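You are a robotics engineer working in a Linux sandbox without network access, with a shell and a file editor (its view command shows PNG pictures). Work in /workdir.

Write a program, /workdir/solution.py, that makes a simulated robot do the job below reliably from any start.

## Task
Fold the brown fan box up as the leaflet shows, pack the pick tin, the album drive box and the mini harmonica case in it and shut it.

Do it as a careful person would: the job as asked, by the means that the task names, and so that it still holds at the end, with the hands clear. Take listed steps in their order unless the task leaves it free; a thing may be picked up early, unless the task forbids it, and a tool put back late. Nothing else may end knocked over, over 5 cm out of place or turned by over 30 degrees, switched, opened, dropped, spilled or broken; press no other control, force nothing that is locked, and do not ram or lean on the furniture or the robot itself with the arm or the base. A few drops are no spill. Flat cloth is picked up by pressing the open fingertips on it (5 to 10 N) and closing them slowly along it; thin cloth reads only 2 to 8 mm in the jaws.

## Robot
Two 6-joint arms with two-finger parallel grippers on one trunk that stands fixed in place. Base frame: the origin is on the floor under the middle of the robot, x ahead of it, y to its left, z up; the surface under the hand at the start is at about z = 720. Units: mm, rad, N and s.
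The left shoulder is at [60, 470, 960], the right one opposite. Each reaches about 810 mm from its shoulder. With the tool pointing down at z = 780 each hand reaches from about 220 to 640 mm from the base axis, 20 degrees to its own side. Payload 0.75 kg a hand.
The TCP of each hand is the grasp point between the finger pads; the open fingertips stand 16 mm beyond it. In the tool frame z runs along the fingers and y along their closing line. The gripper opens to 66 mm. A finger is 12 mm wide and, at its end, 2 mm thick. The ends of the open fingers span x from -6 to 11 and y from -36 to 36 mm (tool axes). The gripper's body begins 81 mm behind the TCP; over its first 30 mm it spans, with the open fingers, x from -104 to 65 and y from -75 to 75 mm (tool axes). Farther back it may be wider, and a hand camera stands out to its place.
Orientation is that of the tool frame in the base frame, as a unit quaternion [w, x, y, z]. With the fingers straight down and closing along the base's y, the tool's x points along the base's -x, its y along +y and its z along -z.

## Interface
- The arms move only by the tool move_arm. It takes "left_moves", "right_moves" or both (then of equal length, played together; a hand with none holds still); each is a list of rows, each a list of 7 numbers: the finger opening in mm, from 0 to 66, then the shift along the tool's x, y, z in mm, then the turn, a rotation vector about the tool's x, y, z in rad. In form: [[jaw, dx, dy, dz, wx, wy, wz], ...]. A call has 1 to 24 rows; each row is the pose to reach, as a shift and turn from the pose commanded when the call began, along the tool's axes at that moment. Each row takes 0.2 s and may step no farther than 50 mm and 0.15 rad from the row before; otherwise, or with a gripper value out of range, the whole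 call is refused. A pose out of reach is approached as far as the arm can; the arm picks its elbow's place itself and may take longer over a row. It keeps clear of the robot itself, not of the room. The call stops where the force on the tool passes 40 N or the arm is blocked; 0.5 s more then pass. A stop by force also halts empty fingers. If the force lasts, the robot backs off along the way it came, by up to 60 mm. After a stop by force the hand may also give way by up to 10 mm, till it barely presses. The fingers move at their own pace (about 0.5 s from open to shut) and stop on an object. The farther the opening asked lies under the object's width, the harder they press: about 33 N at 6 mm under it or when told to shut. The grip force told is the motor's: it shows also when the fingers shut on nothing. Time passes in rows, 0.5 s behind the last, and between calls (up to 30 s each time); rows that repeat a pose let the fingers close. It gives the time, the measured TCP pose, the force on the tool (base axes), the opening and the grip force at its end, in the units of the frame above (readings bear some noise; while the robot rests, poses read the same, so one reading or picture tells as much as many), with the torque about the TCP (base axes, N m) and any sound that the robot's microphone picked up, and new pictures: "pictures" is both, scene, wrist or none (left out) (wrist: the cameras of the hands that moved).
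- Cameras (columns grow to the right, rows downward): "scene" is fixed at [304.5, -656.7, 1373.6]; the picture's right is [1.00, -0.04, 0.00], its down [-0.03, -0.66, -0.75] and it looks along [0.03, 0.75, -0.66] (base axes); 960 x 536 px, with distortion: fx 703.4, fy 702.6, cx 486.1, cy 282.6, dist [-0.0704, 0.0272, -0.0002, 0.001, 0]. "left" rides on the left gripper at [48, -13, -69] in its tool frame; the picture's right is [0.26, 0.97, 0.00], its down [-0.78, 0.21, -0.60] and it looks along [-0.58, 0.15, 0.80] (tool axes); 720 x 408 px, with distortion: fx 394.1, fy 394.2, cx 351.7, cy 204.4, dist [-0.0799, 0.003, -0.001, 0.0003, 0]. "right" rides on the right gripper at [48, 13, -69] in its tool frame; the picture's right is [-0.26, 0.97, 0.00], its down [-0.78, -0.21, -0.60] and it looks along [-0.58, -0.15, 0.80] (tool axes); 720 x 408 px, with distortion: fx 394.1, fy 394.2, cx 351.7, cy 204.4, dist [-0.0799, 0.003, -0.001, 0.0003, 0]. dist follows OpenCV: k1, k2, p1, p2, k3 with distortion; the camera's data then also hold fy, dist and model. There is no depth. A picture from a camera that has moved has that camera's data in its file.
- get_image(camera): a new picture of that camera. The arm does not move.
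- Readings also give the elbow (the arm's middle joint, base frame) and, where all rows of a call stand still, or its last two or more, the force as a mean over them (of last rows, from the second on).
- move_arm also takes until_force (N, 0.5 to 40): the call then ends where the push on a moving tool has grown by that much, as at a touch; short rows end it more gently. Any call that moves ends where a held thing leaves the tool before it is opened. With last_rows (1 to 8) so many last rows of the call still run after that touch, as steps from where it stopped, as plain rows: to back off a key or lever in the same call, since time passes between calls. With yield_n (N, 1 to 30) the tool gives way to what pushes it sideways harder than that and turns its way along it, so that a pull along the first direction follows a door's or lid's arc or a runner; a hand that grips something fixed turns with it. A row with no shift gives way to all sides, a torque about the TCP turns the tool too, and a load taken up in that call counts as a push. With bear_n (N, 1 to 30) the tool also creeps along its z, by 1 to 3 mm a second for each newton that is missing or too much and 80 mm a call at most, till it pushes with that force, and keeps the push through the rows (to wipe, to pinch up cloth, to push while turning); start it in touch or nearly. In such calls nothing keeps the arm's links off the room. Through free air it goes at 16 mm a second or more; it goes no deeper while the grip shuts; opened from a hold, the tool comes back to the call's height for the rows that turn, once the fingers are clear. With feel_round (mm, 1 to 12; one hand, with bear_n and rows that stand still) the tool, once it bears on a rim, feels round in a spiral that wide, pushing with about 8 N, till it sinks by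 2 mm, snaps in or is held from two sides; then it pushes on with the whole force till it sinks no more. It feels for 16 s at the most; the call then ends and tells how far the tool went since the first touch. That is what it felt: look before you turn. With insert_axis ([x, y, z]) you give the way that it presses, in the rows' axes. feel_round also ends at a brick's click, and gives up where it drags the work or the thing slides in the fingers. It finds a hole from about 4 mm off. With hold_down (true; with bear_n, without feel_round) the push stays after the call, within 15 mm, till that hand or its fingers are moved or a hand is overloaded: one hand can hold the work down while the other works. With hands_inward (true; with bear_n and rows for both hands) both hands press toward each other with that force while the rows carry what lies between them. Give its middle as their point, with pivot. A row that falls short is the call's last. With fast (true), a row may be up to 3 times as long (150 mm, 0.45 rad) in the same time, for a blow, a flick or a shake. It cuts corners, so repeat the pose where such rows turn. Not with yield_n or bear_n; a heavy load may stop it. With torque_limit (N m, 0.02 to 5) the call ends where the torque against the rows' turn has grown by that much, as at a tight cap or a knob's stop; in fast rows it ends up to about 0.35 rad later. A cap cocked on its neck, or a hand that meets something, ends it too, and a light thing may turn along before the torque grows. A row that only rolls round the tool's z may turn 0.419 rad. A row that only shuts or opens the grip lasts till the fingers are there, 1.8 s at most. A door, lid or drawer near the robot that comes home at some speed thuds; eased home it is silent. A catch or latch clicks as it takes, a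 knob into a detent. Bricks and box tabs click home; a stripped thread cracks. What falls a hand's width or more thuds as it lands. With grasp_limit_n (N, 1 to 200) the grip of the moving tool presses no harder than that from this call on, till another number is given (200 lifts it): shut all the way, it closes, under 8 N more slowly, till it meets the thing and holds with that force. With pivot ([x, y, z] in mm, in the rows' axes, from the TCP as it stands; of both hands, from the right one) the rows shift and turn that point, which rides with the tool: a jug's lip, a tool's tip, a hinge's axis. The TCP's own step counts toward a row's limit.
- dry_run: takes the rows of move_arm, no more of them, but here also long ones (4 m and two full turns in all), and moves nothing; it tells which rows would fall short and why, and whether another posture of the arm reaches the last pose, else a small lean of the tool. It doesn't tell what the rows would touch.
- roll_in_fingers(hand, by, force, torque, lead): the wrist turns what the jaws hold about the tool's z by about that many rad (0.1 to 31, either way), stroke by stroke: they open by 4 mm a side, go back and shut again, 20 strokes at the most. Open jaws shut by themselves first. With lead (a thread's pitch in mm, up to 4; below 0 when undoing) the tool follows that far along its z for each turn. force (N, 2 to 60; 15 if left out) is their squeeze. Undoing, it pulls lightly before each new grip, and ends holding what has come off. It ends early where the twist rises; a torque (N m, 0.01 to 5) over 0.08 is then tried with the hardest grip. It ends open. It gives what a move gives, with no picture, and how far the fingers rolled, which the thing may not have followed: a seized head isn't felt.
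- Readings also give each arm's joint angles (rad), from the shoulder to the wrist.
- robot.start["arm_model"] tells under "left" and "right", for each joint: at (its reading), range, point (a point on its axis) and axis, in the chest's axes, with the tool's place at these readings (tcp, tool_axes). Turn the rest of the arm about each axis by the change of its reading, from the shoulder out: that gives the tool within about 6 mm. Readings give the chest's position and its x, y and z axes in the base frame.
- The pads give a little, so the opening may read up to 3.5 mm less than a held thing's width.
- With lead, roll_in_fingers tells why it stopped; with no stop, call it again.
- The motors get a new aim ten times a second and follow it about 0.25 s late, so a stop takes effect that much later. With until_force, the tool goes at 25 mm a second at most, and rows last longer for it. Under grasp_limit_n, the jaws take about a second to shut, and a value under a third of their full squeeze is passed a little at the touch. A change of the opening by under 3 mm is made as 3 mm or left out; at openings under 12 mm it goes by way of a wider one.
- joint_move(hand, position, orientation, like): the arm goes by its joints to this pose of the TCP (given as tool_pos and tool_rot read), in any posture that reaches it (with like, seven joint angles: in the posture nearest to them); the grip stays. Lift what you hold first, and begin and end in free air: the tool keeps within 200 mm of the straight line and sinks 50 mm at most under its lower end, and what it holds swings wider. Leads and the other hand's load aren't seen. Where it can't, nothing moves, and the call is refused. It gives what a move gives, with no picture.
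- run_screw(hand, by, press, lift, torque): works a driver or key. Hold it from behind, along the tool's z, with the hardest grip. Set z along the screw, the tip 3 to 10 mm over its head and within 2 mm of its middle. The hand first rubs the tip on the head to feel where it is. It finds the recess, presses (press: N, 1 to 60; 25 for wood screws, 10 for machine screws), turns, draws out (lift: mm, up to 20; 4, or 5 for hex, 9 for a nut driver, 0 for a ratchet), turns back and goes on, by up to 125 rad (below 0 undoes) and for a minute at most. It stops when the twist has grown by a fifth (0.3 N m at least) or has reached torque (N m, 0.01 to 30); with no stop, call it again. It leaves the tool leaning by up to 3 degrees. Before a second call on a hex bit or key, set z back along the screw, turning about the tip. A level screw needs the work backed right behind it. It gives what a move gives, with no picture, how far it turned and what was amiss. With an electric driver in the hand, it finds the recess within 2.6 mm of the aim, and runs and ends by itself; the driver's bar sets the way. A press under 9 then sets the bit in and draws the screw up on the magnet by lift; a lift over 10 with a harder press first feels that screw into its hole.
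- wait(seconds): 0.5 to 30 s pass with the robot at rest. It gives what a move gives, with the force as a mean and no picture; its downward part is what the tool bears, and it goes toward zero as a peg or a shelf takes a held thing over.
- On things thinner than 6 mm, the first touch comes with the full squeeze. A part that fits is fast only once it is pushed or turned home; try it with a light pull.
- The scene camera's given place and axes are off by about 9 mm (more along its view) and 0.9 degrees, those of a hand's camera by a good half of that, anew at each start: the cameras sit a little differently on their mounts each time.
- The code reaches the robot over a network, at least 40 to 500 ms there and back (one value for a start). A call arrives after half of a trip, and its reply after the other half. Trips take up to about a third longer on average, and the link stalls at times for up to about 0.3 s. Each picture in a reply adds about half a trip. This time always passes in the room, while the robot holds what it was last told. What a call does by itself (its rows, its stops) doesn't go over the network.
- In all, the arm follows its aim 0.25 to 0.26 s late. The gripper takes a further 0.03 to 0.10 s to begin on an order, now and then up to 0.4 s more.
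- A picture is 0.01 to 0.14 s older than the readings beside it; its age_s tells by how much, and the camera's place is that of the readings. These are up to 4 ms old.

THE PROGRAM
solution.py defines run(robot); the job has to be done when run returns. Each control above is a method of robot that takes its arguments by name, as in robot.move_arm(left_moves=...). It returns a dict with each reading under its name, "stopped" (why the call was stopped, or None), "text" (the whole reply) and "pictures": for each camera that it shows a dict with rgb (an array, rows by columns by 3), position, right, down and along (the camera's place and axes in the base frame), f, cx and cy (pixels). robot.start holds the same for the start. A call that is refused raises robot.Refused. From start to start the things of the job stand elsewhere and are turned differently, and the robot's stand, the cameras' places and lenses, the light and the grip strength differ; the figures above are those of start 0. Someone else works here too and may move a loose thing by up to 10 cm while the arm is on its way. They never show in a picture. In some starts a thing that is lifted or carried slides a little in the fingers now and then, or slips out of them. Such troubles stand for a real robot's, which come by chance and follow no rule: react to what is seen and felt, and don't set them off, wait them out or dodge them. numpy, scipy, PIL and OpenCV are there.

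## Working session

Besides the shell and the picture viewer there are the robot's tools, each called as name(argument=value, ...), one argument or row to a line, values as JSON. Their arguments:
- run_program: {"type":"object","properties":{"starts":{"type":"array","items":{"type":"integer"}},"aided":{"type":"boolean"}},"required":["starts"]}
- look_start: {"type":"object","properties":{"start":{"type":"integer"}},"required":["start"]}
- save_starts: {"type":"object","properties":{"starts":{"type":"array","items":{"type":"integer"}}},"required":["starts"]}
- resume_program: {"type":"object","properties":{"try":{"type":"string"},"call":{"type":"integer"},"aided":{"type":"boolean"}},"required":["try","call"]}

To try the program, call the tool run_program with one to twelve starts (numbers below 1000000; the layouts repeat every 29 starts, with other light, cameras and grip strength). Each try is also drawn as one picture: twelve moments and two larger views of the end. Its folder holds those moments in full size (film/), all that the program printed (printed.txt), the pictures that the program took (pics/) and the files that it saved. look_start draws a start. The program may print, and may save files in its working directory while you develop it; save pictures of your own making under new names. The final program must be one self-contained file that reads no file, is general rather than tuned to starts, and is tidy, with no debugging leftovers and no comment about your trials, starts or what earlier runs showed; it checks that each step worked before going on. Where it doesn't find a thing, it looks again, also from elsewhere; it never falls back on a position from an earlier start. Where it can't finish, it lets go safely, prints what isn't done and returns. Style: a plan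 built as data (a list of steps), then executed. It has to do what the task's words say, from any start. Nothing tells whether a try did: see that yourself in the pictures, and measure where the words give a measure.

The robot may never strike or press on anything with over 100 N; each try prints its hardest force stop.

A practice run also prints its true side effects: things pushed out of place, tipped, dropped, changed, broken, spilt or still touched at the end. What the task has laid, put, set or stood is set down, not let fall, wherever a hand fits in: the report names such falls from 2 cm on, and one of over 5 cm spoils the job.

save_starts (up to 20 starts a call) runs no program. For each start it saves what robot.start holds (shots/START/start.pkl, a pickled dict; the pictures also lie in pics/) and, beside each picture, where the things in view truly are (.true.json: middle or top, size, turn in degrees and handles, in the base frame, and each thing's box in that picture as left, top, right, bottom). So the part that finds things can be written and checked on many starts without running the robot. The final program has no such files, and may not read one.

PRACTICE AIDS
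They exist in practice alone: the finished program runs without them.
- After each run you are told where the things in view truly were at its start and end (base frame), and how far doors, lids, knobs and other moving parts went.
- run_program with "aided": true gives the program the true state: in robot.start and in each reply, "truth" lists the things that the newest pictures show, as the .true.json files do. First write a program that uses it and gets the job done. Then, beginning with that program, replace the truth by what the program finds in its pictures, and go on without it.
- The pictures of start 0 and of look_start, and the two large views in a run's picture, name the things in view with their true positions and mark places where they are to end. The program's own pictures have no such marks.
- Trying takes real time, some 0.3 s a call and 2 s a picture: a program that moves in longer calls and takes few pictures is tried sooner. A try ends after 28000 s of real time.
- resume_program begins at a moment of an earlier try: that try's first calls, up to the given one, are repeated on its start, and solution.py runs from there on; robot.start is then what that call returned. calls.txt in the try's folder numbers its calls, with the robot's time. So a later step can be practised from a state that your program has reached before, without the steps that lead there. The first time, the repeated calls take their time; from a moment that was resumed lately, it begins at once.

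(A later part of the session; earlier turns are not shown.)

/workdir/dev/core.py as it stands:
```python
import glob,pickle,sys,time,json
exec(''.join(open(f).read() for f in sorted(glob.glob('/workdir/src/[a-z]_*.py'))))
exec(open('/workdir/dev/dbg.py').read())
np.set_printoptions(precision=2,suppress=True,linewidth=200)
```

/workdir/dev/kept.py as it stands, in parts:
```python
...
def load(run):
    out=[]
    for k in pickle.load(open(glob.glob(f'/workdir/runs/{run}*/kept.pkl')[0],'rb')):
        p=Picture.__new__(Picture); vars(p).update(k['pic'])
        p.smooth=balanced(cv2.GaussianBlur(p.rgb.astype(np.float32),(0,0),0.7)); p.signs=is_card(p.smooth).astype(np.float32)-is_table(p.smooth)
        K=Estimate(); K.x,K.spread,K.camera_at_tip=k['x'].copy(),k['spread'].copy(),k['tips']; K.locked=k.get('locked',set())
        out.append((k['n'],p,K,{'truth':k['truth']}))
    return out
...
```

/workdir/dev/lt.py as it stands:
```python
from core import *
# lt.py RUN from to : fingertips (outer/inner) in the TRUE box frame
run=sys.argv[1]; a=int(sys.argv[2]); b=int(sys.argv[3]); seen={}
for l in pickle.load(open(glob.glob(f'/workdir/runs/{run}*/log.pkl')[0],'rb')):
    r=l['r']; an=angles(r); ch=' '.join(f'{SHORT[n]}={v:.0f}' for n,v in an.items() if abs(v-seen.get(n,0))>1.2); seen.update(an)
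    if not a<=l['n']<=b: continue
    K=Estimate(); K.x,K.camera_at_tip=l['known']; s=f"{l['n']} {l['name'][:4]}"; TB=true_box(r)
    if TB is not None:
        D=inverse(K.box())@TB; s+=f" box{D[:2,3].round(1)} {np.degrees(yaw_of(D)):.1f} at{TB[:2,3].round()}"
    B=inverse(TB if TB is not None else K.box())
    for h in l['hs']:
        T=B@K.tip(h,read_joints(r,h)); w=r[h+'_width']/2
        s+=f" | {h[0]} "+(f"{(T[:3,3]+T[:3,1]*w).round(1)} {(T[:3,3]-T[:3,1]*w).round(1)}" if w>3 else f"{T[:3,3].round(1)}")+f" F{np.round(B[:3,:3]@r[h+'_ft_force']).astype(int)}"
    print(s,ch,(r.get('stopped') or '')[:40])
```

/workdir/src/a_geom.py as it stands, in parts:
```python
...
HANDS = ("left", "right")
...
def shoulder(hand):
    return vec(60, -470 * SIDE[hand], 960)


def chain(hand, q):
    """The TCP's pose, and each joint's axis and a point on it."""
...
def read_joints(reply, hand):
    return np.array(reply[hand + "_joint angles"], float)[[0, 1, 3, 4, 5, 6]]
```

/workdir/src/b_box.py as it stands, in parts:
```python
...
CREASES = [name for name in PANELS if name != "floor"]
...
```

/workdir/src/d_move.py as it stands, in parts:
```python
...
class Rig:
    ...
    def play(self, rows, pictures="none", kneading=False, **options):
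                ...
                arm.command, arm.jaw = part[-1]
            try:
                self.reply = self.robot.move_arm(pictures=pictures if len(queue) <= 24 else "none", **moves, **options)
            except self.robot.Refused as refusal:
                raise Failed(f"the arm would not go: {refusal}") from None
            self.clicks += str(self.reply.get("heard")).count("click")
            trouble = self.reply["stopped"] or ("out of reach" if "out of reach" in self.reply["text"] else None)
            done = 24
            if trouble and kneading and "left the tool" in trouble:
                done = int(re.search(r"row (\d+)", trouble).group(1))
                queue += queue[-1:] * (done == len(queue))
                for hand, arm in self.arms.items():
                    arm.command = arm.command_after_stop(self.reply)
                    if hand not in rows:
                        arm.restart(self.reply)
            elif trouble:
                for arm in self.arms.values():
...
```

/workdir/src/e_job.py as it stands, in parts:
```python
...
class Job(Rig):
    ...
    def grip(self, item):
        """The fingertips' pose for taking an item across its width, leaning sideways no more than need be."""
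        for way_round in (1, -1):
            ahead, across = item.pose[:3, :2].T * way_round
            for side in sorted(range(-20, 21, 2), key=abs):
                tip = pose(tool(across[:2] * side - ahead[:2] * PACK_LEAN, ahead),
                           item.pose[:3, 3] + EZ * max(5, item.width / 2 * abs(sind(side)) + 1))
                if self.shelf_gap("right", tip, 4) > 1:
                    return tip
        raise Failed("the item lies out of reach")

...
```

```bash
cd /workdir/dev && python - <<'E'
from core import *
for f in sorted(glob.glob('/workdir/runs/08[4-9]*/log.pkl')):
    for l in pickle.load(open(f,'rb')):
        r=l['r']; t=r.get('text','')
        if 'out of reach' in t or r.get('stopped') and 'left the tool' not in r['stopped']:
            print(f[14:-8],l['n'],l['hs'],(r.get('stopped') or t)[:230].replace('\n',' '))
E
python lt.py 088_start71 118 124|cut -c1-220; python lt.py 088_start58 94 98|cut -c1-220
```

```text
084_start32 117 ['left', 'right'] stopped in row 4 (right hand): the force on the tool passed its limit at 40 N (the readings are from after the stop); the commanded pose is now the measured one
084_start40 56 ['left', 'right'] stopped in row 15 (left hand): the force on the tool passed its limit at 40 N (the readings are from after the stop); the commanded pose is now the measured one
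084_start40 79 ['left', 'right'] time: 149.9 left_tool_pos: [352.7, 222.3, 737.3] left_tool_rot: [-0.012, -0.699, 0.706, -0.115] left_ft_force: [-10.7, 5.8, 14.4] left_moment: [-0.1, -0.03, 0.07] left_width: 0.0 left_gripper_force: 25.2 left_joint angles: [0.677,
084_start42 70 ['left', 'right'] time: 137.6 left_tool_pos: [467.5, 363.1, 739.1] left_tool_rot: [0.021, -0.663, 0.739, -0.121] left_ft_force: [-7.5, 4.6, 11.0] left_moment: [0.0, -0.09, 0.06] left_width: 0.0 left_gripper_force: 23.9 left_joint angles: [0.204, 0.
084_start42 82 ['left', 'right'] stopped in row 11 (left hand): the force on the tool passed its limit at 40 N (the readings are from after the stop); the commanded pose is now the measured one
084_start46 208 ['left', 'right'] stopped in row 6 (right hand): the force on the tool passed its limit at 40 N (the readings are from after the stop); the commanded pose is now the measured one
084_start55 334 ['left', 'right'] stopped in row 7 (left hand): the force on the tool passed its limit at 40 N (the readings are from after the stop); the commanded pose is now the measured one
085_start42 70 ['left', 'right'] time: 141.8 left_tool_pos: [477.7, 362.2, 736.8] left_tool_rot: [-0.128, -0.677, 0.725, 0.02] left_ft_force: [-9.6, 4.5, 12.5] left_moment: [0.05, -0.06, 0.0] left_width: 0.0 left_gripper_force: 24.5 left_joint angles: [0.171, 0.7
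086_start13 70 ['left', 'right'] time: 156.8 left_tool_pos: [474.4, 350.4, 737.0] left_tool_rot: [-0.125, -0.677, 0.726, 0.021] left_ft_force: [-9.3, 3.3, 9.9] left_moment: [0.06, -0.08, -0.02] left_width: 0.0 left_gripper_force: 25.3 left_joint angles: [0.199, 0
086_start24 95 ['left', 'right'] stopped in row 6 (left hand): the force on the tool passed its limit at 40 N (the readings are from after the stop); the commanded pose is now the measured one
088_start58 97 ['left', 'right'] stopped in row 7 (left hand): the force on the tool passed its limit at 40 N (the readings are from after the stop); the commanded pose is now the measured one
088_start60 427 ['left'] stopped in row 4 (left hand): the force on the tool passed its limit at 40 N (the readings are from after the stop); the commanded pose is now the measured one
088_start60 449 ['left'] stopped in row 4 (left hand): the force on the tool passed its limit at 40 N (the readings are from after the stop); the commanded pose is now the measured one
088_start60 471 ['left'] stopped in row 4 (left hand): the force on the tool passed its limit at 40 N (the readings are from after the stop); the commanded pose is now the measured one
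088_start64 82 ['left', 'right'] stopped in row 6 (left hand): the force on the tool passed its limit at 40 N (the readings are from after the stop); the commanded pose is now the measured one
088_start65 426 ['left'] stopped in row 6 (left hand): the force on the tool passed its limit at 40 N (the readings are from after the stop); the commanded pose is now the measured one
088_start65 447 ['left'] stopped in row 7 (left hand): the force on the tool passed its limit at 40 N (the readings are from after the stop); the commanded pose is now the measured one
088_start65 468 ['left'] stopped in row 5 (left hand): the force on the tool passed its limit at 40 N (the readings are from after the stop); the commanded pose is now the measured one
088_start70 212 ['left', 'right'] stopped in row 6 (right hand): the force on the tool passed its limit at 40 N (the readings are from after the stop); the commanded pose is now the measured one
088_start71 70 ['left', 'right'] time: 153.1 left_tool_pos: [474.9, 355.0, 737.0] left_tool_rot: [-0.123, -0.678, 0.725, 0.021] left_ft_force: [-10.3, 5.8, 11.8] left_moment: [0.09, -0.09, -0.04] left_width: 0.0 left_gripper_force: 23.3 left_joint angles: [0.19, 
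088_start71 123 ['left', 'right'] time: 261.5 left_tool_pos: [301.5, 172.7, 736.9] left_tool_rot: [-0.074, -0.628, 0.756, -0.168] left_ft_force: [-18.4, 2.0, 14.5] left_moment: [-0.19, 1.31, -0.13] left_width: 66.0 left_gripper_force: 0.1 left_joint angles: [0.798
118 move box[ 1.2 -3.6] -0.3 at[412. 157.] | r [ -2.4 -33.5   3.8] F[ 9 12 10]  
119 join box[ 0.8 -4.6] -0.3 at[412. 156.] | l [-14.4  71.8 166.5] [ 51.5  68.6 166.2] F[-6  4  1]  
120 move box[ 0.8 -4.6] -0.3 at[412. 156.] | l [-14.   71.7 166.5] [ 51.9  68.5 166.3] F[-6  3  1]  
121 join box[ 1.8 -3.7] -0.4 at[412. 156.] | l [-140.2   14.   119.2] [-75.1   5.3 125. ] F[ 4 -5 -1]  
122 move box[ 1.6 -3.7] -0.3 at[412. 156.] | l [-141.1   16.2    0.2] [-75.9   7.3   5.3] F[-2  4 10] | r [ -2.4 -32.8   4.8] F[ 8 10 15]  
123 move box[ 0.1 -4.6] -0.4 at[410. 155.] | l [-138.4   16.8    0.9] [-73.    9.2   5.8] F[-18   3  14] | r [ -2.5 -32.8   4.8] F[10  7 19]  
124 join box[-0.  -3.6] -0.4 at[410. 156.] | r [ -2.3 -33.1   4.6] F[6 7 0]  
94 move box[5.5 4.5] 0.1 at[397.  60.] | l [-17.6  51.4 167.8] [ 48.4  49.  167.6] F[-3  1  0]  
95 join box[6.1 3.2] 0.1 at[397.  60.] | l [-145.6    8.8  117.9] [-80.5  -0.8 123.5] F[ 4 -7 -3]  
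96 move box[6.1 3.2] 0.1 at[397.  60.] | l [-147.2    9.5    1.9] [-82.1  -0.    7.1] F[-3  6 11] | r [ -6.9 -38.9   5.3] F[ 3  3 20]  
97 move box[3.5 2.3] -0.1 at[394.  59.] | l [-140.8    9.7    1.8] [-75.6   0.9   7.3] F[0 0 1] | r [ -7.2 -37.8   6.6] F[1 0 4]  stopped in row 7 (left hand): the force 
98 join box[3.7 2.3] -0.1 at[394.  59.] | r [ -6.9 -37.9   6.6] F[ 2  0 -1]  
```

```bash
cd /workdir && cat src/a_geom.py; cat dev/dbg.py | head -90
```

```text
import contextlib
import functools
import re
from collections import namedtuple

import cv2
import numpy as np
from scipy.spatial.transform import Rotation

HANDS = ("left", "right")
SIDE = {"left": -1, "right": 1}
TABLE = 720.0
EX, EY, EZ = np.eye(3)


class Failed(Exception):
    """A step could not be done."""


# ---------------------------------------------------------------- geometry

def vec(*v):
    return np.array(v, float)


def unit(v):
    return np.asarray(v, float) / np.linalg.norm(v)


def sind(a):
    return np.sin(np.radians(a))


def cosd(a):
    return np.cos(np.radians(a))


def wrapped(angle):
    return (angle + np.pi) % (2 * np.pi) - np.pi


def turn(rotvec):
    return cv2.Rodrigues(np.asarray(rotvec, float))[0]


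def turn_of(R):
    return Rotation.from_matrix(R).as_rotvec()


def rot_y(a):
    c, s = np.cos(a), np.sin(a)
    return np.array([[c, 0, s], [0, 1, 0], [-s, 0, c]])


def rot_z(a):
    c, s = np.cos(a), np.sin(a)
    return np.array([[c, -s, 0], [s, c, 0], [0, 0, 1]])


def pose(R=np.eye(3), p=(0, 0, 0)):
    T = np.eye(4)
    T[:3, :3], T[:3, 3] = R, p
    return T


def inverse(T):
    return pose(T[:3, :3].T, -T[:3, :3].T @ T[:3, 3])


def apply(T, points):
    return np.asarray(points, float) @ T[:3, :3].T + T[:3, 3]


def yaw_of(T):
    return np.arctan2(T[1, 0], T[0, 0])


def nudge(x):
    """The pose for a small turn x[:3] and shift x[3:]."""
    return pose(turn(x[:3]), x[3:6])


def about(point, axis, degrees):
    R = turn(unit(axis) * np.radians(degrees))
    return pose(R, point - R @ point)


def aim(z, y):
    """Tool axes with the fingers along z, closing as nearly along y as can be."""
    z = unit(z)
    y = unit(np.asarray(y, float) - z * (z @ y))
    return np.c_[np.cross(y, z), y, z]


def between(A, B, u):
    R = A[:3, :3] @ turn(turn_of(A[:3, :3].T @ B[:3, :3]) * u)
    return pose(R, A[:3, 3] + (B[:3, 3] - A[:3, 3]) * u)


# -------------------------------------------------------------- kinematics

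UPPER_ARM = vec(59.55, 0, 300)
FOREARM = 300.0
HAND = 199.7
REACH = 597.0
Q_LOW = vec(-3.0, -1.78, 0.06, -3.0, -1.8, -3.0)
Q_HIGH = vec(3.0, 1.2, 3.08, 3.0, 2.16, 3.0)
TIP = vec(5.5, 0, 16)


def shoulder(hand):
    return vec(60, -470 * SIDE[hand], 960)


def chain(hand, q):
    """The TCP's pose, and each joint's axis and a point on it."""
    s, S = SIDE[hand], shoulder(hand)
    R1 = rot_z(s * q[0])
    R2 = R1 @ rot_y(q[1])
    R3 = R2 @ rot_y(q[2])
    R4 = R3 @ rot_z(s * q[3])
    R = R4 @ rot_y(q[4]) @ rot_z(s * q[5])
    E = S + R2 @ UPPER_ARM
    W = E + R3[:, 2] * FOREARM
    axes = np.array([s * EZ, R1[:, 1], R1[:, 1], s * R3[:, 2], R4[:, 1], s * R[:, 2]])
    return pose(R, W + R[:, 2] * HAND), axes, np.array([S, S, E, W, W, W])


def joints_for(hand, T, reach=REACH):
    """Elbow-up joint angles for a TCP pose; None where it is out of reach."""
    s = SIDE[hand]
    d = T[:3, 3] - T[:3, 2] * HAND - shoulder(hand)
    far, upper = np.linalg.norm(d), np.linalg.norm(UPPER_ARM)
    if not 170 < far < reach:
        return None
    heading, slope = np.arctan2(d[1], d[0]), np.arccos(d[2] / far)
    a = np.arccos((upper ** 2 + far ** 2 - FOREARM ** 2) / (2 * upper * far))
    b = np.arccos((FOREARM ** 2 + far ** 2 - upper ** 2) / (2 * FOREARM * far))
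    q2 = slope - a - np.arctan2(UPPER_ARM[0], UPPER_ARM[2])
    M = (rot_z(heading) @ rot_y(slope + b)).T @ T[:3, :3]
    q = vec(s * heading, q2, slope + b - q2, s * np.arctan2(M[1, 2], M[0, 2]),
            np.arccos(np.clip(M[2, 2], -1, 1)), s * np.arctan2(M[2, 1], -M[2, 0]))
    if abs(q[3]) > 2.2 or abs(q[5]) > 2.9 and q[4] < 0.25:
        q[3:] = wrapped(q[3] + np.pi), -q[4], wrapped(q[5] + np.pi)
    return q if np.all(q > Q_LOW) and np.all(q < Q_HIGH) else None


def read_joints(reply, hand):
    return np.array(reply[hand + "_joint angles"], float)[[0, 1, 3, 4, 5, 6]]




import pickle,base64,zlib,traceback
np.set_printoptions(precision=1,suppress=True,linewidth=200)
NAMES={'right side':'side+','left side':'side-','front wall':'front','wall top':'top','inner wall':'inner','back wall':'back','lid':'lid','lid flap':'flap','right lid wing':'wing+','left lid wing':'wing-','right front ear':'front ear+','left front ear':'front ear-','right back ear':'back ear+','left back ear':'back ear-'}
SHORT={n:n.replace('front ear','fe').replace('back ear','be').replace('side','s').replace('wing','w') for n in NAMES.values()}
def truth(r):
    T={}
    for x in r.get('truth') or []: T.setdefault(x['name'].replace('brown fan box ',''),x)
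    return T
def angles(r): return {NAMES[k]:v['now'] for k,v in truth(r).items() if k in NAMES}
def true_box(r):
    T=truth(r); a=[];b=[]
    for k,p,key in (('brown fan box',(0,0),'centre'),('right side',(86.5,0),'pivot'),('left side',(-86.5,0),'pivot'),('front wall',(0,-69),'pivot'),('back wall',(0,69),'pivot')):
        if k in T: a.append(p); b.append(T[k][key][:2])
    if len(a)<2: return None
    a=np.array(a)@[1,1j]; b=np.array(b)@[1,1j]; w=np.sum((b-b.mean())*np.conj(a-a.mean())); w/=abs(w); c=b.mean()-w*a.mean()
    return pose(rot_z(np.angle(w)),[c.real,c.imag,TABLE])
class Tap:
    """Counts calls, prints what truly happened, keeps a log."""
    def __init__(s,robot,n=0): s.r=robot; s.start=robot.start; s.Refused=robot.Refused; s.n=n; s.job=None; s.log=[]; s.seen={}; s.quiet=False
    def __getattr__(s,name):
        def f(**k):
            r=getattr(s.r,name)(**k)
            if name=='dry_run': return r
            s.n+=1; g=s.job; hs=[h for h in HANDS if h+'_moves' in k or k.get('hand')==h]
            s.log.append(dict(n=s.n,name=name,hs=hs,r={a:b for a,b in r.items() if a!='pictures'},arms={h:dict(a.__dict__) for h,a in g.arms.items()},known=(g.known.x.copy(),g.known.camera_at_tip)))
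            an=angles(r); ch=' '.join(f'{SHORT[n]}={v:.0f}' for n,v in an.items() if abs(v-s.seen.get(n,0))>1.2); s.seen.update({n:v for n,v in an.items() if abs(v-s.seen.get(n,0))>1.2})
            B=inverse(g.known.box()); out=''
            for h in hs:
                if h in getattr(g,'held',{}) and len(hs)>1: continue
                a=B@g.known.tip(h,read_joints(r,h)); b=B@g.goal(h); out+=f" {h[0]} {a[:3,3].round().astype(int)} e{(a-b)[:3,3].round().astype(int)} F{np.round(B[:3,:3]@r[h+'_ft_force']).astype(int)} w{r[h+'_width']:.0f}"
            TB=true_box(r); d=''
            if TB is not None:
                D=B@TB; t=truth(r).get('brown fan box',{}).get('tilt',0)
                if np.abs(D[:2,3]).max()>9 or abs(yaw_of(D))>0.03 or t: d=f' box{D[:2,3].round().astype(int)} {np.degrees(yaw_of(D)):.0f}'+(f' tilt {t}' if t else '')
            for n,v in truth(r).items():
                if n in ITEMS or n=='merchandise tray' or n=='tour t-shirt' or 'leaflet' in n:
                    c=vec(*v['centre']); o=s.seen.setdefault('@'+n,c)
                    if np.abs(c-o).max()>2.5: s.seen['@'+n]=c; ch+=f" {n[:3]}->{(apply(inverse(TB),c) if TB is not None and n in ITEMS else c).round().astype(int)} y{v.get('yaw',0):.0f}"+(f" t{v['tilt']}" if v.get('tilt') else '')
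            extra=[l for l in r.get('text','').split('\n') if any(w in l for w in('sound','hear','click','short','clear of','thud'))]
            if (name=='move_arm' and not s.quiet) or ch or extra or r.get('stopped'): print(f'{s.n}{out} | {ch}{d}',*extra,r.get('stopped') or '')
            return r
        return f
def dev(robot,plan,cls=None):
    """plan: list of (name, function(job))."""
    st=pickle.loads(zlib.decompress(base64.b64decode(STATE)))
    tap=Tap(robot,st.get('n',0)); g=(cls or Job)(tap); tap.job=g; first=0
    if 'cal' in st:
        g.known.x,g.known.spread,g.known.camera_at_tip=st['cal']; tap.G=g.known.box()@inverse(true_box(robot.start))
    elif 'known' in st:
        g.known.__dict__.update(st['known']); g.__dict__.update(st['job']); tap.G=st['G']; tap.seen=st['seen']
        for h in HANDS: g.arms[h].__dict__.update(st['arms'][h])
        first=[p[0] for p in plan].index(st['step'])
    else: tap.G=np.eye(4)
    states={}; spy(g); tap.quiet=True
    import sys,io; out=sys.stdout; sys.stdout=buf=io.StringIO()
    def snap(name): states[name]=pickle.dumps(dict(n=tap.n,step=name,known=g.known.__dict__,arms={h:a.__dict__ for h,a in g.arms.items()},G=tap.G,seen=tap.seen,job={k:v for k,v in g.__dict__.items() if k not in('robot','reply','known','arms','last_seen')}))
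    try:
        for name,f in plan[first:]:
            snap(name); print('==',name,'@',tap.n); f(g)
        snap('end'); print('== end @',tap.n)
    except SystemExit: print('!! gave up')
    except Exception: print('!!',traceback.format_exc()[-500:].replace('\n','\n!! '))
    print(*[f'{SHORT[n]}={v:.0f}' for n,v in tap.seen.items() if n in SHORT])
    sys.stdout=out; open('full.txt','w').write(buf.getvalue()); L=buf.getvalue().split('\n')
    print('\n'.join([l[:170] for l in L if VERBOSE or l.startswith(('!!','room','== end')) or 'Error' in l or 'stopped' in l or 'thud' in l]+L[-2:-1]*(not VERBOSE)))
    pickle.dump(states,open('states.pkl','wb')); pickle.dump(KEPT,open('kept.pkl','wb')); pickle.dump(tap.log,open('log.pkl','wb'))
KEPT=[]; VERBOSE=False
def spy(g):
    """Print how each picture fits."""
    if hasattr(Estimate,"spied"): return
    see=Estimate.see; Estimate.spied=True
    def f(K,p,*a):
        KEPT.append(dict(locked=set(K.locked),x=K.x.copy(),spread=K.spread.copy(),tips=dict(K.camera_at_tip),pic={k:v for k,v in vars(p).items() if k not in('smooth','signs')},truth=g.reply.get('truth'),n=g.robot.n))
        K.note=p.camera[0]+'-'; ok=see(K,p,*a); TB=true_box(g.reply); d=''
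        if ok and TB is not None:
            D=inverse(TB)@K.box(); d=f' off{D[:2,3]} {np.degrees(yaw_of(D)):.1f}'
        if ok:
            an=angles(g.reply); d+=''.join(f' {SHORT[n]}={K.angle(n):.0f}±{K.doubt(n):.0f}({an[n]:.0f})' for n in an if abs(K.angle(n)-an[n])>max(3.5,K.doubt(n)*0.6))
        print('   see',K.note,'' if ok else 'NO',d); return ok
    Estimate.see=f
def cheat(g,picture=False):
    if picture or true_box(g.reply) is None: g.reply=g.robot.get_image(camera='scene')
    B=g.robot.G@true_box(g.reply); g.known.x[:3]=B[0,3],B[1,3],yaw_of(B)
    if picture: print('   box',B[:2,3],round(np.degrees(yaw_of(B)),1))
```

```bash
cd /workdir/dev && python - <<'E'
from core import *
import re
for run,n in (('088_start71',123),('088_start71',70),('084_start40',79)):
    for l in pickle.load(open(f'/workdir/runs/{run}/log.pkl','rb')):
        if l['n']==n:
            print([x for x in l['r']['text'].split('\n') if 'reach' in x]); 
            for h in HANDS:
                a=l['arms'][h]; print(h,np.round(read_joints(l['r'],h),2).tolist(), np.round(np.linalg.norm(chain(h,read_joints(l['r'],h))[2][3]-shoulder(h))))
print()
for f in sorted(glob.glob('/workdir/runs/08[4-9]*/log.pkl')):
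    d=os.path.dirname(f) if 0 else f[:-8]
    S={k:pickle.loads(v)['n'] for k,v in pickle.load(open(d+'/states.pkl','rb')).items()}
    for st in ('s-','lip'):
        if st not in S: continue
        L=[l for l in pickle.load(open(f,'rb')) if l['n']>S[st] and len(l['hs'])==2][:3]
        if not L: continue
        h='left' if L[0]['arms']['left']['jaw']>30 else 'right'
        q=read_joints(L[0]['r'],h)
        if st=='lip' and not any(l['r']['stopped'] for l in L) and q[4]>0.45: continue
        print(d[14:],st,h,'q',np.round(q,2).tolist(),[(round(float(np.linalg.norm(l['r'][h+'_ft_force']))),'STOP' if l['r']['stopped'] else '') for l in L])
E
```

```text
['right hand out of reach, approached as far as the arm can: row 3 (row 3: joint 2 at its end (1 is at the shoulder); short by 11.0 mm and 0.017 rad)']
left [0.8, 0.49, 2.22, 1.07, 0.2, 1.15] 320.0
right [0.96, 1.19, 0.78, 0.35, 0.7, 2.22] 580.0
["right hand out of reach, approached as far as the arm can: row 20 (row 20: the arm would meet the robot's body; short by 8.0 mm and 0.0 rad)"]
left [0.19, 0.75, 1.58, 0.21, 1.0, 1.56] 466.0
right [1.17, 0.98, 1.23, 0.25, 0.35, 2.46] 527.0
["right hand out of reach, approached as far as the arm can: row 19 (row 19: the arm would meet the robot's body; short by 5.0 mm and 0.0 rad)"]
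left [0.68, 0.5, 2.15, 0.18, 0.28, 2.07] 340.0
right [1.16, 0.85, 1.36, -0.08, 0.66, 2.78] 505.0

084_start32 s- left q [0.92, 0.49, 2.21, 1.3, 0.14, 1.2] [(13, ''), (28, ''), (19, '')]
084_start40 s- left q [0.9, 0.54, 2.11, 0.97, 0.21, 1.53] [(11, ''), (28, ''), (20, '')]
084_start44 s- left q [0.94, 0.58, 2.0, 0.67, 0.25, 1.77] [(5, ''), (24, ''), (18, '')]
084_start46 s- left q [1.03, 0.64, 1.88, 0.41, 0.27, 2.15] [(7, ''), (21, ''), (18, '')]
084_start55 s- left q [1.03, 0.62, 1.92, 0.4, 0.25, 2.18] [(6, ''), (21, ''), (17, '')]
085_start33 s- right q [1.01, 0.7, 1.73, 0.56, 0.41, 2.11] [(10, ''), (22, ''), (18, '')]
085_start34 s- left q [0.93, 0.57, 2.02, 0.77, 0.28, 1.58] [(7, ''), (25, ''), (20, '')]
085_start35 s- left q [0.98, 0.63, 1.9, 0.6, 0.31, 1.78] [(11, ''), (27, ''), (18, '')]
085_start37 s- left q [1.04, 0.67, 1.8, 0.5, 0.34, 1.94] [(7, ''), (25, ''), (9, '')]
085_start42 s- left q [0.77, 0.49, 2.24, 1.15, 0.21, 1.03] [(6, ''), (24, ''), (17, '')]
085_start43 s- left q [0.9, 0.53, 2.13, 1.03, 0.27, 1.35] [(14, ''), (28, ''), (14, '')]
085_start44 s- left q [0.92, 0.59, 1.97, 0.67, 0.32, 1.63] [(8, ''), (25, ''), (10, '')]
085_start46 s- left q [1.01, 0.66, 1.84, 0.48, 0.34, 1.93] [(9, ''), (26, ''), (16, '')]
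085_start47 s- left q [0.88, 0.55, 2.08, 0.89, 0.28, 1.38] [(9, ''), (24, ''), (19, '')]
085_start48 s- left q [0.91, 0.55, 2.08, 0.85, 0.29, 1.5] [(13, ''), (22, ''), (18, '')]
085_start49 s- left q [0.9, 0.54, 2.11, 0.95, 0.26, 1.38] [(13, ''), (26, ''), (19, '')]
085_start50 s- right q [1.01, 0.63, 1.88, 0.59, 0.28, 1.97] [(11, ''), (24, ''), (19, '')]
086_start13 s- left q [0.77, 0.49, 2.22, 1.08, 0.24, 1.04] [(11, ''), (23, ''), (18, '')]
086_start17 s- left q [0.98, 0.67, 1.82, 0.49, 0.37, 1.89] [(9, ''), (30, ''), (9, '')]
086_start23 s- left q [0.9, 0.55, 2.08, 0.94, 0.3, 1.47] [(7, ''), (21, ''), (17, '')]
086_start24 s- left q [0.93, 0.62, 1.93, 0.78, 0.37, 1.63] [(9, ''), (7, 'STOP'), (12, '')]
086_start25 s- left q [0.96, 0.64, 1.87, 0.52, 0.34, 1.82] [(4, ''), (21, ''), (19, '')]
086_start27 s- left q [0.9, 0.54, 2.1, 0.89, 0.26, 1.41] [(7, ''), (21, ''), (17, '')]
086_start33 s- right q [1.0, 0.7, 1.73, 0.57, 0.41, 2.08] [(8, ''), (24, ''), (10, '')]
086_start38 s- left q [0.82, 0.5, 2.19, 1.16, 0.28, 1.22] [(12, ''), (27, ''), (17, '')]
086_start42 s- left q [0.76, 0.49, 2.24, 1.13, 0.23, 1.0] [(16, ''), (21, ''), (19, '')]
086_start46 s- left q [0.99, 0.68, 1.8, 0.46, 0.37, 1.94] [(5, ''), (24, ''), (17, '')]
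086_start57 s- left q [0.86, 0.5, 2.2, 1.1, 0.22, 1.22] [(11, ''), (23, ''), (10, '')]
088_start22 s- left q [0.9, 0.52, 2.13, 1.01, 0.2, 1.36] [(12, ''), (28, ''), (20, '')]
088_start58 s- left q [1.0, 0.6, 1.96, 0.63, 0.23, 1.9] [(13, ''), (1, 'STOP'), (10, '')]
088_start59 s- right q [0.92, 0.55, 2.09, 0.95, 0.23, 1.37] [(16, ''), (32, ''), (20, '')]
088_start60 s- left q [0.83, 0.49, 2.22, 1.14, 0.21, 1.08] [(12, ''), (34, ''), (7, '')]
088_start61 s- left q [0.87, 0.52, 2.15, 1.13, 0.23, 1.23] [(12, ''), (27, ''), (7, '')]
088_start63 s- left q [0.95, 0.56, 2.04, 0.82, 0.23, 1.57] [(7, ''), (24, ''), (4, '')]
088_start64 s- left q [0.97, 0.62, 1.93, 0.63, 0.3, 1.72] [(14, ''), (4, 'STOP'), (18, '')]
088_start65 s- right q [0.96, 0.61, 1.92, 0.73, 0.33, 1.74] [(12, ''), (24, ''), (17, '')]
088_start68 s- right q [1.01, 0.64, 1.88, 0.46, 0.25, 2.03] [(5, ''), (24, ''), (17, '')]
088_start68 lip right q [0.76, 0.54, 2.0, 0.2, 0.45, 0.65] [(3, ''), (17, ''), (18, '')]
088_start69 s- left q [0.92, 0.55, 2.09, 0.87, 0.28, 1.53] [(9, ''), (23, ''), (18, '')]
088_start70 s- right q [0.92, 0.53, 2.11, 0.98, 0.24, 1.43] [(7, ''), (24, ''), (17, '')]
088_start70 lip right q [0.58, 0.5, 2.09, 0.32, 0.51, 0.35] [(15, ''), (2, 'STOP'), (9, '')]
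088_start71 s- left q [0.8, 0.49, 2.23, 1.1, 0.2, 1.11] [(11, ''), (24, ''), (16, '')]
```

```bash
cd /workdir/dev && for s in 60 65; do sed -n '/== shut/,$p' ../runs/088_start$s/full.txt | cut -c1-190 | head -40; done; sed -n '/== shut/,$p' ../runs/085_start33/full.txt | cut -c1-190 | head -50
```

```text
== shut @ 391
393 r [  0 -74  36] e[ 0 -1 -2] F[-4 -3  3] w0 |  pic->[46 10 11] y-88 alb->[ 1  6 12] y-85 min->[-45   9  13] y-89 box[ 9 10] 1 
395 l [ -4  67 150] e[-4 -2 -2] F[-5  5  1] w0 | lid=14 box[ 9 10] 0 
396 l [ -4  19 103] e[-4 -3 -1] F[-4  3  5] w0 | lid=42 back=90 pic->[46 10 11] y-88 alb->[ 0  6 12] y-85 min->[-46   8  13] y-88 
397 l [-1 -3 81] e[-1  1 -4] F[-4  7  4] w0 | lid=66 box[9 5] 1 
398 r [  2 -88  80] e[ 2 -2 -2] F[-5 -4  3] w0 | be-=90 box[9 5] 1 
399 r [ -7 -50  63] e[-7  5  1] F[-2 -6  3] w0 | flap=80 lid=76 back=86 pic->[46  9 11] y-89 alb->[ 0  5 12] y-86 min->[-46   7  13] y-89 box[ 7 20] 0 
400 l [ 0 -7 80] e[0 0 3] F[-9 13 17] w0 | flap=82 lid=74 back=88 box[ 8 20] 0 
401 l [  2 -11  81] e[ 2 -2 10] F[-11  18  23] w0 | flap=85 lid=72 back=91 pic->[46  8 11] y-89 alb->[ 0  5 12] y-86 min->[-46   7  13] y-89 box[10 19] 1 
402 r [   0 -142  121] e[ 0 -2  1] F[ 5  3 -5] w0 | lid=79 flap=50 box[11 18] 0 
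403 l [  1   1 119] e[ 1  1 -1] F[ 5 -6 -4] w0 | flap=38 lid=61 back=80 box[11 18] 0 
405 r [-103   13  136] e[0 1 1] F[ -3 -10  -1] w0 | lid=45 be-=89 back=50 box[11 17] -0 
   see r153/10/15   off[-6.1 -4.7] -0.4 flap=86±2(39) lid=8±3(45) back=93±1(50) w+=-0±41(103)
!! FAILED shut 406 the lid stands at 8 degrees
   see r182/2/1   off[-7.2 -3.4] -0.3 flap=56±4(39) lid=38±2(45) w+=-0±41(103) back=54±2(50)
415 r [ -1 -66  25] e[-1 -1 -2] F[0 1 4] w9 | inner=95 
416 r [ -1 -64  26] e[-1  1 -1] F[ 7  9 -2] w9 |  pic->[46 10 12] y-89 t1 alb->[ 0  6 13] y-86 t1 min->[-46   7  14] y-89 t1 box[8 5] 1 tilt 1 
417 r [ -1 -65  24] e[-1  0 -3] F[ 6  8 -3] w30 | back=49 
   see l207/6/3   off[-6.5 -4.3] -0.5 flap=55±4(39) lid=39±2(45) back=54±1(49)
424 l [ -1 250 141] e[-1  0  1] F[ 5 -1 -4] w66 | flap=44 lid=34 box[7 6] 2 
425 l [ -4  66 150] e[-4 -2 -2] F[-4  5  2] w0 | lid=51 box[7 6] 2 
426 l [ 10  17 130] e[10 -4 26] F[-11  19  29] w0 | lid=62 w-=106 w+=107 pic->[47  8 11] y-90 alb->[ 1  5 12] y-87 min->[-45   7  13] y-90 box[20 -4] -0 
427 l [ 17  12 129] e[17 16 44] F[ 3 -2 -1] w0 | lid=61 w-=108 w+=108 pic->[47  8 11] y-91 alb->[ 1  5 12] y-88 min->[-44   8  13] y-91 box[25 -7] -1 stopped in row 4 (left hand): the force 
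!! FAILED shut 427 the arm was stopped: stopped in row 4 (left hand): the force on the tool passed its limit at 40 N (the readings are from after the stop); the commanded pose is now the mea
429 r [  10 -153  120] e[-1  0  0] F[ 5  4 -5] w0 | back=67 be-=105 be+=104 box[25 -7] -1 
432 l [ -6 372 320] e[0 0 2] F[ 2 -1 -2] w0 | lid=45 w-=103 w+=103 back=46 be-=89 box[25 -7] -1 
433 r [ 16  22 228] e[ 0  1 -1] F[-7 -9 -3] w0 | be+=88 box[24 -6] -1 
   see r106/2/2   off[-9.1 -5. ] -0.4 flap=57±11(44) lid=38±2(45) back=51±2(46)
438 r [  7 -69  25] e[ 7 -4 -2] F[ 2 -1  5] w9 |  pic->[47  9 12] y-90 alb->[ 1  5 12] y-86 min->[-44   7  14] y-90 box[17  0] 0 
439 r [  0 -64  26] e[ 0  1 -1] F[1 0 2] w30 | top=84 box[17  0] 0 
   see l175/0/9   off[-9.8 -3.3] -0.8 lid=41±1(45) w-=108±1(103) back=49±1(46)
446 l [  0 250 141] e[0 0 1] F[ 7 -1 -3] w66 | lid=34 box[10  4] 1 
447 l [ -3  65 151] e[-3 -3 -2] F[-4  3  1] w0 | lid=51 box[10  4] 1 
448 l [ 10  18 131] e[10 -3 26] F[-10  19  28] w0 | lid=62 w-=104 w+=105 pic->[47  8 11] y-92 alb->[ 1  5 12] y-88 min->[-45   7  13] y-92 box[23 -4] -1 
449 l [ 19  13 129] e[19 17 44] F[ 4 -3  0] w0 | lid=61 w-=106 w+=106 pic->[47  7 11] y-93 alb->[ 3  4 12] y-90 min->[-44   7  13] y-93 box[29 -8] -2 stopped in row 4 (left hand): the force 
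!! FAILED shut 449 the arm was stopped: stopped in row 4 (left hand): the force on the tool passed its limit at 40 N (the readings are from after the stop); the commanded pose is now the mea
451 r [  12 -154  119] e[-1  0 -1] F[ 5  4 -5] w0 | back=66 be-=105 be+=104 box[29 -8] -2 
453 l [ 17  14 127] e[-1  0  0] F[ 4 -3  0] w0 | be+=102 box[29 -8] -2 
454 l [-15 375 320] e[ 0 -1  2] F[ 5 -1  1] w0 | lid=45 w-=103 w+=103 back=46 box[29 -9] -2 
455 r [ 15  21 228] e[-1  0 -1] F[-6 -8 -2] w0 | be-=89 be+=88 box[29 -9] -2 
== shut @ 399
403 l [ -4  67 151] e[-4 -1 -2] F[-4  6  1] w0 | lid=14 back=83 
404 l [ -4  19 105] e[-4 -2  0] F[-3  6  5] w0 | lid=40 back=90 be+=90 
405 l [-3 -2 81] e[-3  1 -4] F[-4  7  3] w0 | lid=66 
407 r [ -6 -50  62] e[-6  5  0] F[-4 -5  3] w0 | flap=83 lid=76 back=86 be-=91 pic->[46  1 11] y92 alb->[ 3  6 12] y-87 min->[-44   4  13] y-88 box[-1 11] -0 
408 l [-2 -8 80] e[-2 -1  3] F[-7 13 13] w0 | flap=88 lid=71 back=90 box[-1 11] 0 
409 l [  0 -10  81] e[ 0 -1 10] F[-9 18 19] w0 |  min->[-43   3  13] y-88 
410 r [   1 -140  121] e[1 0 1] F[ 5  3 -4] w0 | lid=79 flap=51 pic->[46  1 11] y92 alb->[ 3  6 12] y-87 
411 l [  1   0 120] e[1 0 0] F[ 5 -7 -4] w0 | lid=60 flap=39 back=80 
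412 l [  5 473 320] e[ 1 -1  2] F[ 6 -2  3] w0 | lid=45 be+=88 
413 r [-101   23  134] e[ 0  1 -1] F[-3 -7  0] w0 | be-=89 back=50 
   see r175/13/8   off[0.3 1.6] 0.3 flap=86±2(39) lid=-0±2(45) back=92±1(50) w+=8±13(103)
!! FAILED shut 414 the lid stands at -0 degrees
   see r187/1/2   off[0.8 2. ] 0.3 flap=44±3(39) w+=8±13(103) lid=38±2(45) back=56±2(50)
424 l [ -4  66 151] e[-4 -2 -1] F[-5  6  1] w0 | lid=48 back=57 
425 l [  4  16 127] e[ 4 -5 23] F[-8 17 22] w0 | lid=61 w-=107 w+=106 back=66 s-=92 be-=95 pic->[47  1 11] y90 alb->[ 4  5 12] y-89 min->[-43   3  13] y-90 box[  8 -11] -2 
426 l [ 24   3 124] e[24  6 39] F[ 3 -3 -1] w0 | lid=60 w-=110 w+=109 back=70 be-=107 pic->[45  1 11] y85 alb->[ 2  5 12] y-94 min->[-45   2  13] y-95 box[ 26 -21] -7 stopped in row 6 (left 
!! FAILED shut 426 the arm was stopped: stopped in row 6 (left hand): the force on the tool passed its limit at 40 N (the readings are from after the stop); the commanded pose is now the mea
428 r [  14 -159  121] e[1 0 1] F[ 5  2 -4] w0 | lid=58 w-=103 w+=103 back=68 be-=92 be+=89 pic->[46 -1 11] y85 alb->[ 3  4 12] y-95 min->[-44   2  13] y-95 box[ 24 -33] -7 
432 r [ 28  17 226] e[-1 -1 -2] F[-5 -5  0] w0 | lid=45 back=50 box[ 24 -33] -7 
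   see r167/16/8   off[-0.9  2. ] 0.2 lid=39±2(45) back=56±2(50)
437 r [  0 -66  26] e[ 0 -1 -1] F[-3 -5  1] w9 |  pic->[45  0 13] y91 t1 alb->[ 2  5 13] y-89 t1 min->[-45   3  15] y-89 t1 box[ 2 -3] 0 tilt 1 
438 r [  0 -64  26] e[ 0  1 -1] F[-4 -5  1] w30 | back=49 
   see r286/0/7   off[0.1 2.6] 0.2
445 l [ -5  66 151] e[-5 -2 -1] F[-4  5  1] w0 | lid=48 back=57 
446 l [  4  17 126] e[ 4 -4 21] F[-8 17 21] w0 | lid=61 w+=104 back=66 be-=98 pic->[45 -1 11] y90 alb->[ 2  5 12] y-89 min->[-45   3  13] y-90 box[ 10 -10] -1 
447 l [ 19  -3 117] e[19  1 32] F[-1  2  2] w0 | lid=58 w-=109 back=76 be-=123 pic->[46 -3 11] y87 alb->[ 3  4 12] y-92 min->[-47  -8  13] y-95 box[ 23 -18] -4 stopped in row 7 (left hand): 
!! FAILED shut 447 the arm was stopped: stopped in row 7 (left hand): the force on the tool passed its limit at 40 N (the readings are from after the stop); the commanded pose is now the mea
448 r [ 16 -88  34] e[0 0 0] F[ 0  1 -1] w0 | w+=103 box[ 23 -18] -4 
449 r [  11 -159  119] e[-2 -1 -1] F[ 4  1 -4] w0 | w-=103 be-=92 box[ 23 -18] -4 
453 r [ 29  18 226] e[ 0 -1 -1] F[-5 -5 -1] w0 | lid=45 back=50 box[ 23 -18] -4 
   see r179/7/4   off[-0.3  1.4] -0.1 flap=46±4(40) lid=38±2(45) back=56±2(50)
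458 r [ -1 -65  26] e[-1  0 -1] F[ 2  3 -2] w9 |  pic->[47 -2 13] y90 t1 alb->[ 3  4 13] y-89 t1 min->[-46  -7  14] y-91 t1 box[-1 -3] 0 tilt 1 
459 r [ -2 -66  26] e[-2 -1 -1] F[ 1  2 -2] w30 | back=48 
   see r284/0/8   off[0.1 2. ] 0.4 w-=108±1(103)
466 l [ -4  66 151] e[-4 -3 -2] F[-5  5  2] w0 | lid=49 back=57 
467 l [  5  17 126] e[ 5 -5 22] F[-8 17 21] w0 | lid=61 w+=104 back=66 be-=98 pic->[46 -3 11] y89 alb->[ 3  4 12] y-90 min->[-47  -8  13] y-92 box[ 11 -11] -1 
468 l [ 22   4 125] e[22  8 40] F[ 4 -4  0] w0 | lid=60 w-=106 w+=106 back=69 be-=108 pic->[46 -5 11] y85 alb->[ 2  3 12] y-94 min->[-47  -7  13] y-96 box[ 26 -21] -5 stopped in row 5 (left 
!! FAILED shut 468 the arm was stopped: stopped in row 5 (left hand): the force on the tool passed its limit at 40 N (the readings are from after the stop); the commanded pose is now the mea
470 r [  15 -161  121] e[1 0 1] F[ 5  4 -4] w0 | be+=106 box[ 26 -21] -5 
== shut @ 403
405 r [ -1 -74  36] e[-1 -1 -2] F[-4 -3  2] w0 |  pic->[44  9 11] y-91 alb->[ 0  9 12] y-90 min->[-47   8  13] y-89 
407 l [ -4  66 151] e[-4 -2 -1] F[-3  4  1] w0 | lid=14 back=83 
408 l [ -3  19 104] e[-3 -2  0] F[-2  5  4] w0 | top=86 lid=38 back=90 pic->[44  9 11] y-91 alb->[ 0  9 12] y-90 min->[-47   8  13] y-89 
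409 l [-3 -1 83] e[-3  2 -3] F[-4  7  4] w0 | lid=62 
411 r [ -1 -62  55] e[-1 -7 -7] F[ -2 -10  -2] w0 | lid=59 flap=90 pic->[43  9 11] y-91 alb->[-1  8 12] y-90 
412 l [  3 -14  87] e[ 3 -5 16] F[-6 11 19] w0 | lid=57 flap=116 pic->[43  8 11] y-94 alb->[-1  8 12] y-92 min->[-48   8  13] y-91 box[  3 -19] -2 
413 r [   0 -141  120] e[ 0 -1  0] F[ 5  3 -4] w0 | lid=74 back=88 flap=60 box[  3 -19] -2 
414 l [ -1   1 118] e[-1  1 -2] F[ 4 -6 -5] w0 | lid=52 flap=59 back=71 pic->[44  9 11] y-93 alb->[ 0  8 12] y-91 min->[-47   8  13] y-90 box[  3 -34] -2 
415 l [ -3 463 322] e[ 0 -1  2] F[ 6 -2  1] w0 | lid=40 box[  3 -34] -2 
416 r [-97  11 139] e[ 0  1 -1] F[-3 -7 -1] w0 | back=50 box[  3 -34] -2 
   see r27/83/1 NO 
   see r132/13/5   off[ 2.9 -2. ] 0.1 flap=86±2(59) lid=-0±2(40) back=93±1(50) w+=-0±9(103)
!! FAILED shut 417 the lid stands at -0 degrees
419 r [  11 -327  322] e[0 1 2] F[5 2 1] w66 |  pic->[43  8 11] y-96 alb->[-1  9 12] y-94 min->[-48   7  13] y-93 box[2 4] -3 
   see r164/46/5   off[ 1.6 -1.5] 0.3 flap=86±2(59) lid=-0±2(41) w+=-0±9(103) back=93±2(50)
427 r [  1 -65  26] e[ 1  0 -1] F[-4 -5  3] w9 |  pic->[44  9 11] y-91 alb->[ 0  9 12] y-90 min->[-47   8  13] y-88 
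   see r155/78/2 NO 
   see r65/125/4 NO 
   see r277/14/23   off[ 4.5 -0.5] 0.1 flap=86±2(59) w+=120±10(103) lid=-4±2(41) w-=107±1(102) back=84±1(50)
   see s274/1/4   off[ 1.9 -2.1] 0.2 flap=86±2(59) w+=120±10(103) lid=-4±2(41) w-=107±1(102) back=84±1(50)
437 l [ -3  67 150] e[-3 -2 -2] F[-3  4  2] w0 | lid=45 back=60 
438 l [ -2  15 115] e[-2 -6 11] F[-6  7 13] w0 | lid=60 w-=108 w+=104 back=72 be-=98 be+=93 pic->[44  9 11] y-91 alb->[ 0  9 12] y-90 min->[-47   9  13] y-89 
439 l [-5 -2 85] e[-5  0 -1] F[-4  5  3] w0 | lid=68 w-=103 back=84 w+=103 be-=92 be+=89 s-=92 
441 r [ -4 -57  57] e[-4 -2 -5] F[-3 -9 -2] w0 | lid=65 flap=95 back=87 
442 l [ -3 -10  70] e[-3 -1 -1] F[-4  9  9] w0 | flap=122 lid=79 be-=90 
443 r [   0 -142  118] e[ 0 -2 -2] F[ 5  3 -4] w0 | lid=81 flap=93 
444 l [  1   1 119] e[ 1  1 -1] F[ 5 -7 -4] w0 | lid=87 flap=91 
   see r201/0/3   off[0.5 0.5] 0.1 w-=107±2(102) flap=86±2(91) w+=120±10(102)
449 r [  2 -58  50] e[2 0 0] F[ 2  3 -4] w0 | top=88 flap=86 inner=92 lid=93 pic->[44  9 11] y-92 
   see r213/0/2   off[ 1.3 -1.2] 0.3 w-=107±2(102) top=82±1(88) w+=120±10(102)
   see r263/0/1   off[ 3.3 -2.2] 0.1 w-=107±2(102) top=82±1(88) w+=120±10(102)
== clear @ 454
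== end @ 458
s-=92 be-=90 fe-=90 s+=92 be+=89 fe+=90 inner=92 top=88 front=90 w+=103 w-=103 flap=86 lid=93 back=87
```

```bash
cd /workdir/dev && cat mk.py k4.py; python - <<'E'
from core import *
for f in sorted(glob.glob('/workdir/runs/08[68]*/log.pkl')):
    d=f[:-8]; S={k:pickle.loads(v) for k,v in pickle.load(open(d+'/states.pkl','rb')).items()}
    if 'shut' in S:
        x=S['shut']['known']['x']; print(d[14:],[(n,round(x[45+CREASES.index(n)]),round(S['shut']['seen'][n])) for n in('back','lid','flap')])
E
```

```text
#!/usr/bin/env python3
# mk.py experiment.py [calNN.pkl | RUN step [as_step]]
import os,sys,glob,pickle,zlib,base64,py_compile
a=sys.argv[1:]; st={}
if len(a)==2: st={'cal':pickle.load(open('/workdir/dev/'+a[1],'rb'))}
elif len(a)>2:
    d=glob.glob(f'/workdir/runs/{a[1]}*')[0]; st=pickle.loads(pickle.load(open(d+'/states.pkl','rb'))[a[2]])
    if len(a)>3: st['step']=a[3]
    print('resume',d.split('/')[-1],'call',st['n'])
s=''.join(open(f).read() for f in sorted(glob.glob('/workdir/src/[a-z]_*.py')))+open('/workdir/dev/dbg.py').read()
s+="UPTO=%r; VERBOSE=%r\n"%(os.environ.get('UPTO'),bool(os.environ.get('V')))
s+="STATE='%s'\n"%base64.b64encode(zlib.compress(pickle.dumps(st))).decode()+open('/workdir/dev/'+a[0]).read()
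open('/workdir/solution.py','w').write(s); py_compile.compile('/workdir/solution.py',doraise=True)

class J(Job):
    def work(self,hand,ways,*a,**k):
        if len(ways)==13:
            for i in (0,2,3,4,5,6,7,9,11):
                j={0:2,7:9,9:11,11:13}.get(i,i+1); Job.work(self,hand,ways[i:j]); T=true_box(self.reply); an=angles(self.reply)
                print('   ',i,[round(an.get(n,-99),1) for n in('wing-','lid','back','back ear-')],truth(self.reply).get('brown fan box',{}).get('tilt'),[(inverse(T)@self.tip(h))[:3,3].round(1) for h in HANDS] if T is not None else '')
            raise SystemExit
        Job.work(self,hand,ways,*a,**k)
def f(g):
    g.robot.quiet=False; g.crease_wing('-')
def run(robot): dev(robot,[('w-',f)],J)
086_start13 [('back', 39, 41), ('lid', 10, 8), ('flap', 48, 49)]
086_start17 [('back', 42, 41), ('lid', 8, 8), ('flap', 54, 52)]
086_start23 [('back', 41, 41), ('lid', 7, 8), ('flap', 51, 51)]
086_start24 [('back', 42, 42), ('lid', 6, 8), ('flap', 52, 50)]
086_start25 [('back', 40, 40), ('lid', 3, 8), ('flap', 49, 49)]
086_start27 [('back', 41, 41), ('lid', 5, 8), ('flap', 54, 49)]
086_start33 [('back', 43, 42), ('lid', 10, 8), ('flap', 52, 50)]
086_start38 [('back', 43, 42), ('lid', 10, 8), ('flap', 48, 46)]
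086_start42 [('back', 41, 42), ('lid', 10, 8), ('flap', 50, 50)]
086_start46 [('back', 42, 41), ('lid', 6, 8), ('flap', 51, 51)]
086_start57 [('back', 43, 41), ('lid', 9, 8), ('flap', 51, 51)]
088_start22 [('back', 41, 41), ('lid', 3, 8), ('flap', 50, 50)]
088_start58 [('back', 42, 42), ('lid', 4, 8), ('flap', 55, 53)]
088_start59 [('back', 42, 41), ('lid', 9, 9), ('flap', 51, 50)]
088_start60 [('back', 43, 42), ('lid', 8, 8), ('flap', 50, 50)]
088_start61 [('back', 42, 41), ('lid', 8, 8), ('flap', 50, 49)]
088_start63 [('back', 42, 40), ('lid', 10, 9), ('flap', 48, 47)]
088_start64 [('back', 43, 41), ('lid', 10, 8), ('flap', 51, 50)]
088_start65 [('back', 41, 41), ('lid', 4, 8), ('flap', 53, 50)]
088_start68 [('back', 42, 41), ('lid', 4, 8), ('flap', 52, 51)]
088_start69 [('back', 43, 41), ('lid', 2, 8), ('flap', 54, 49)]
088_start70 [('back', 40, 41), ('lid', 4, 8), ('flap', 51, 52)]
```

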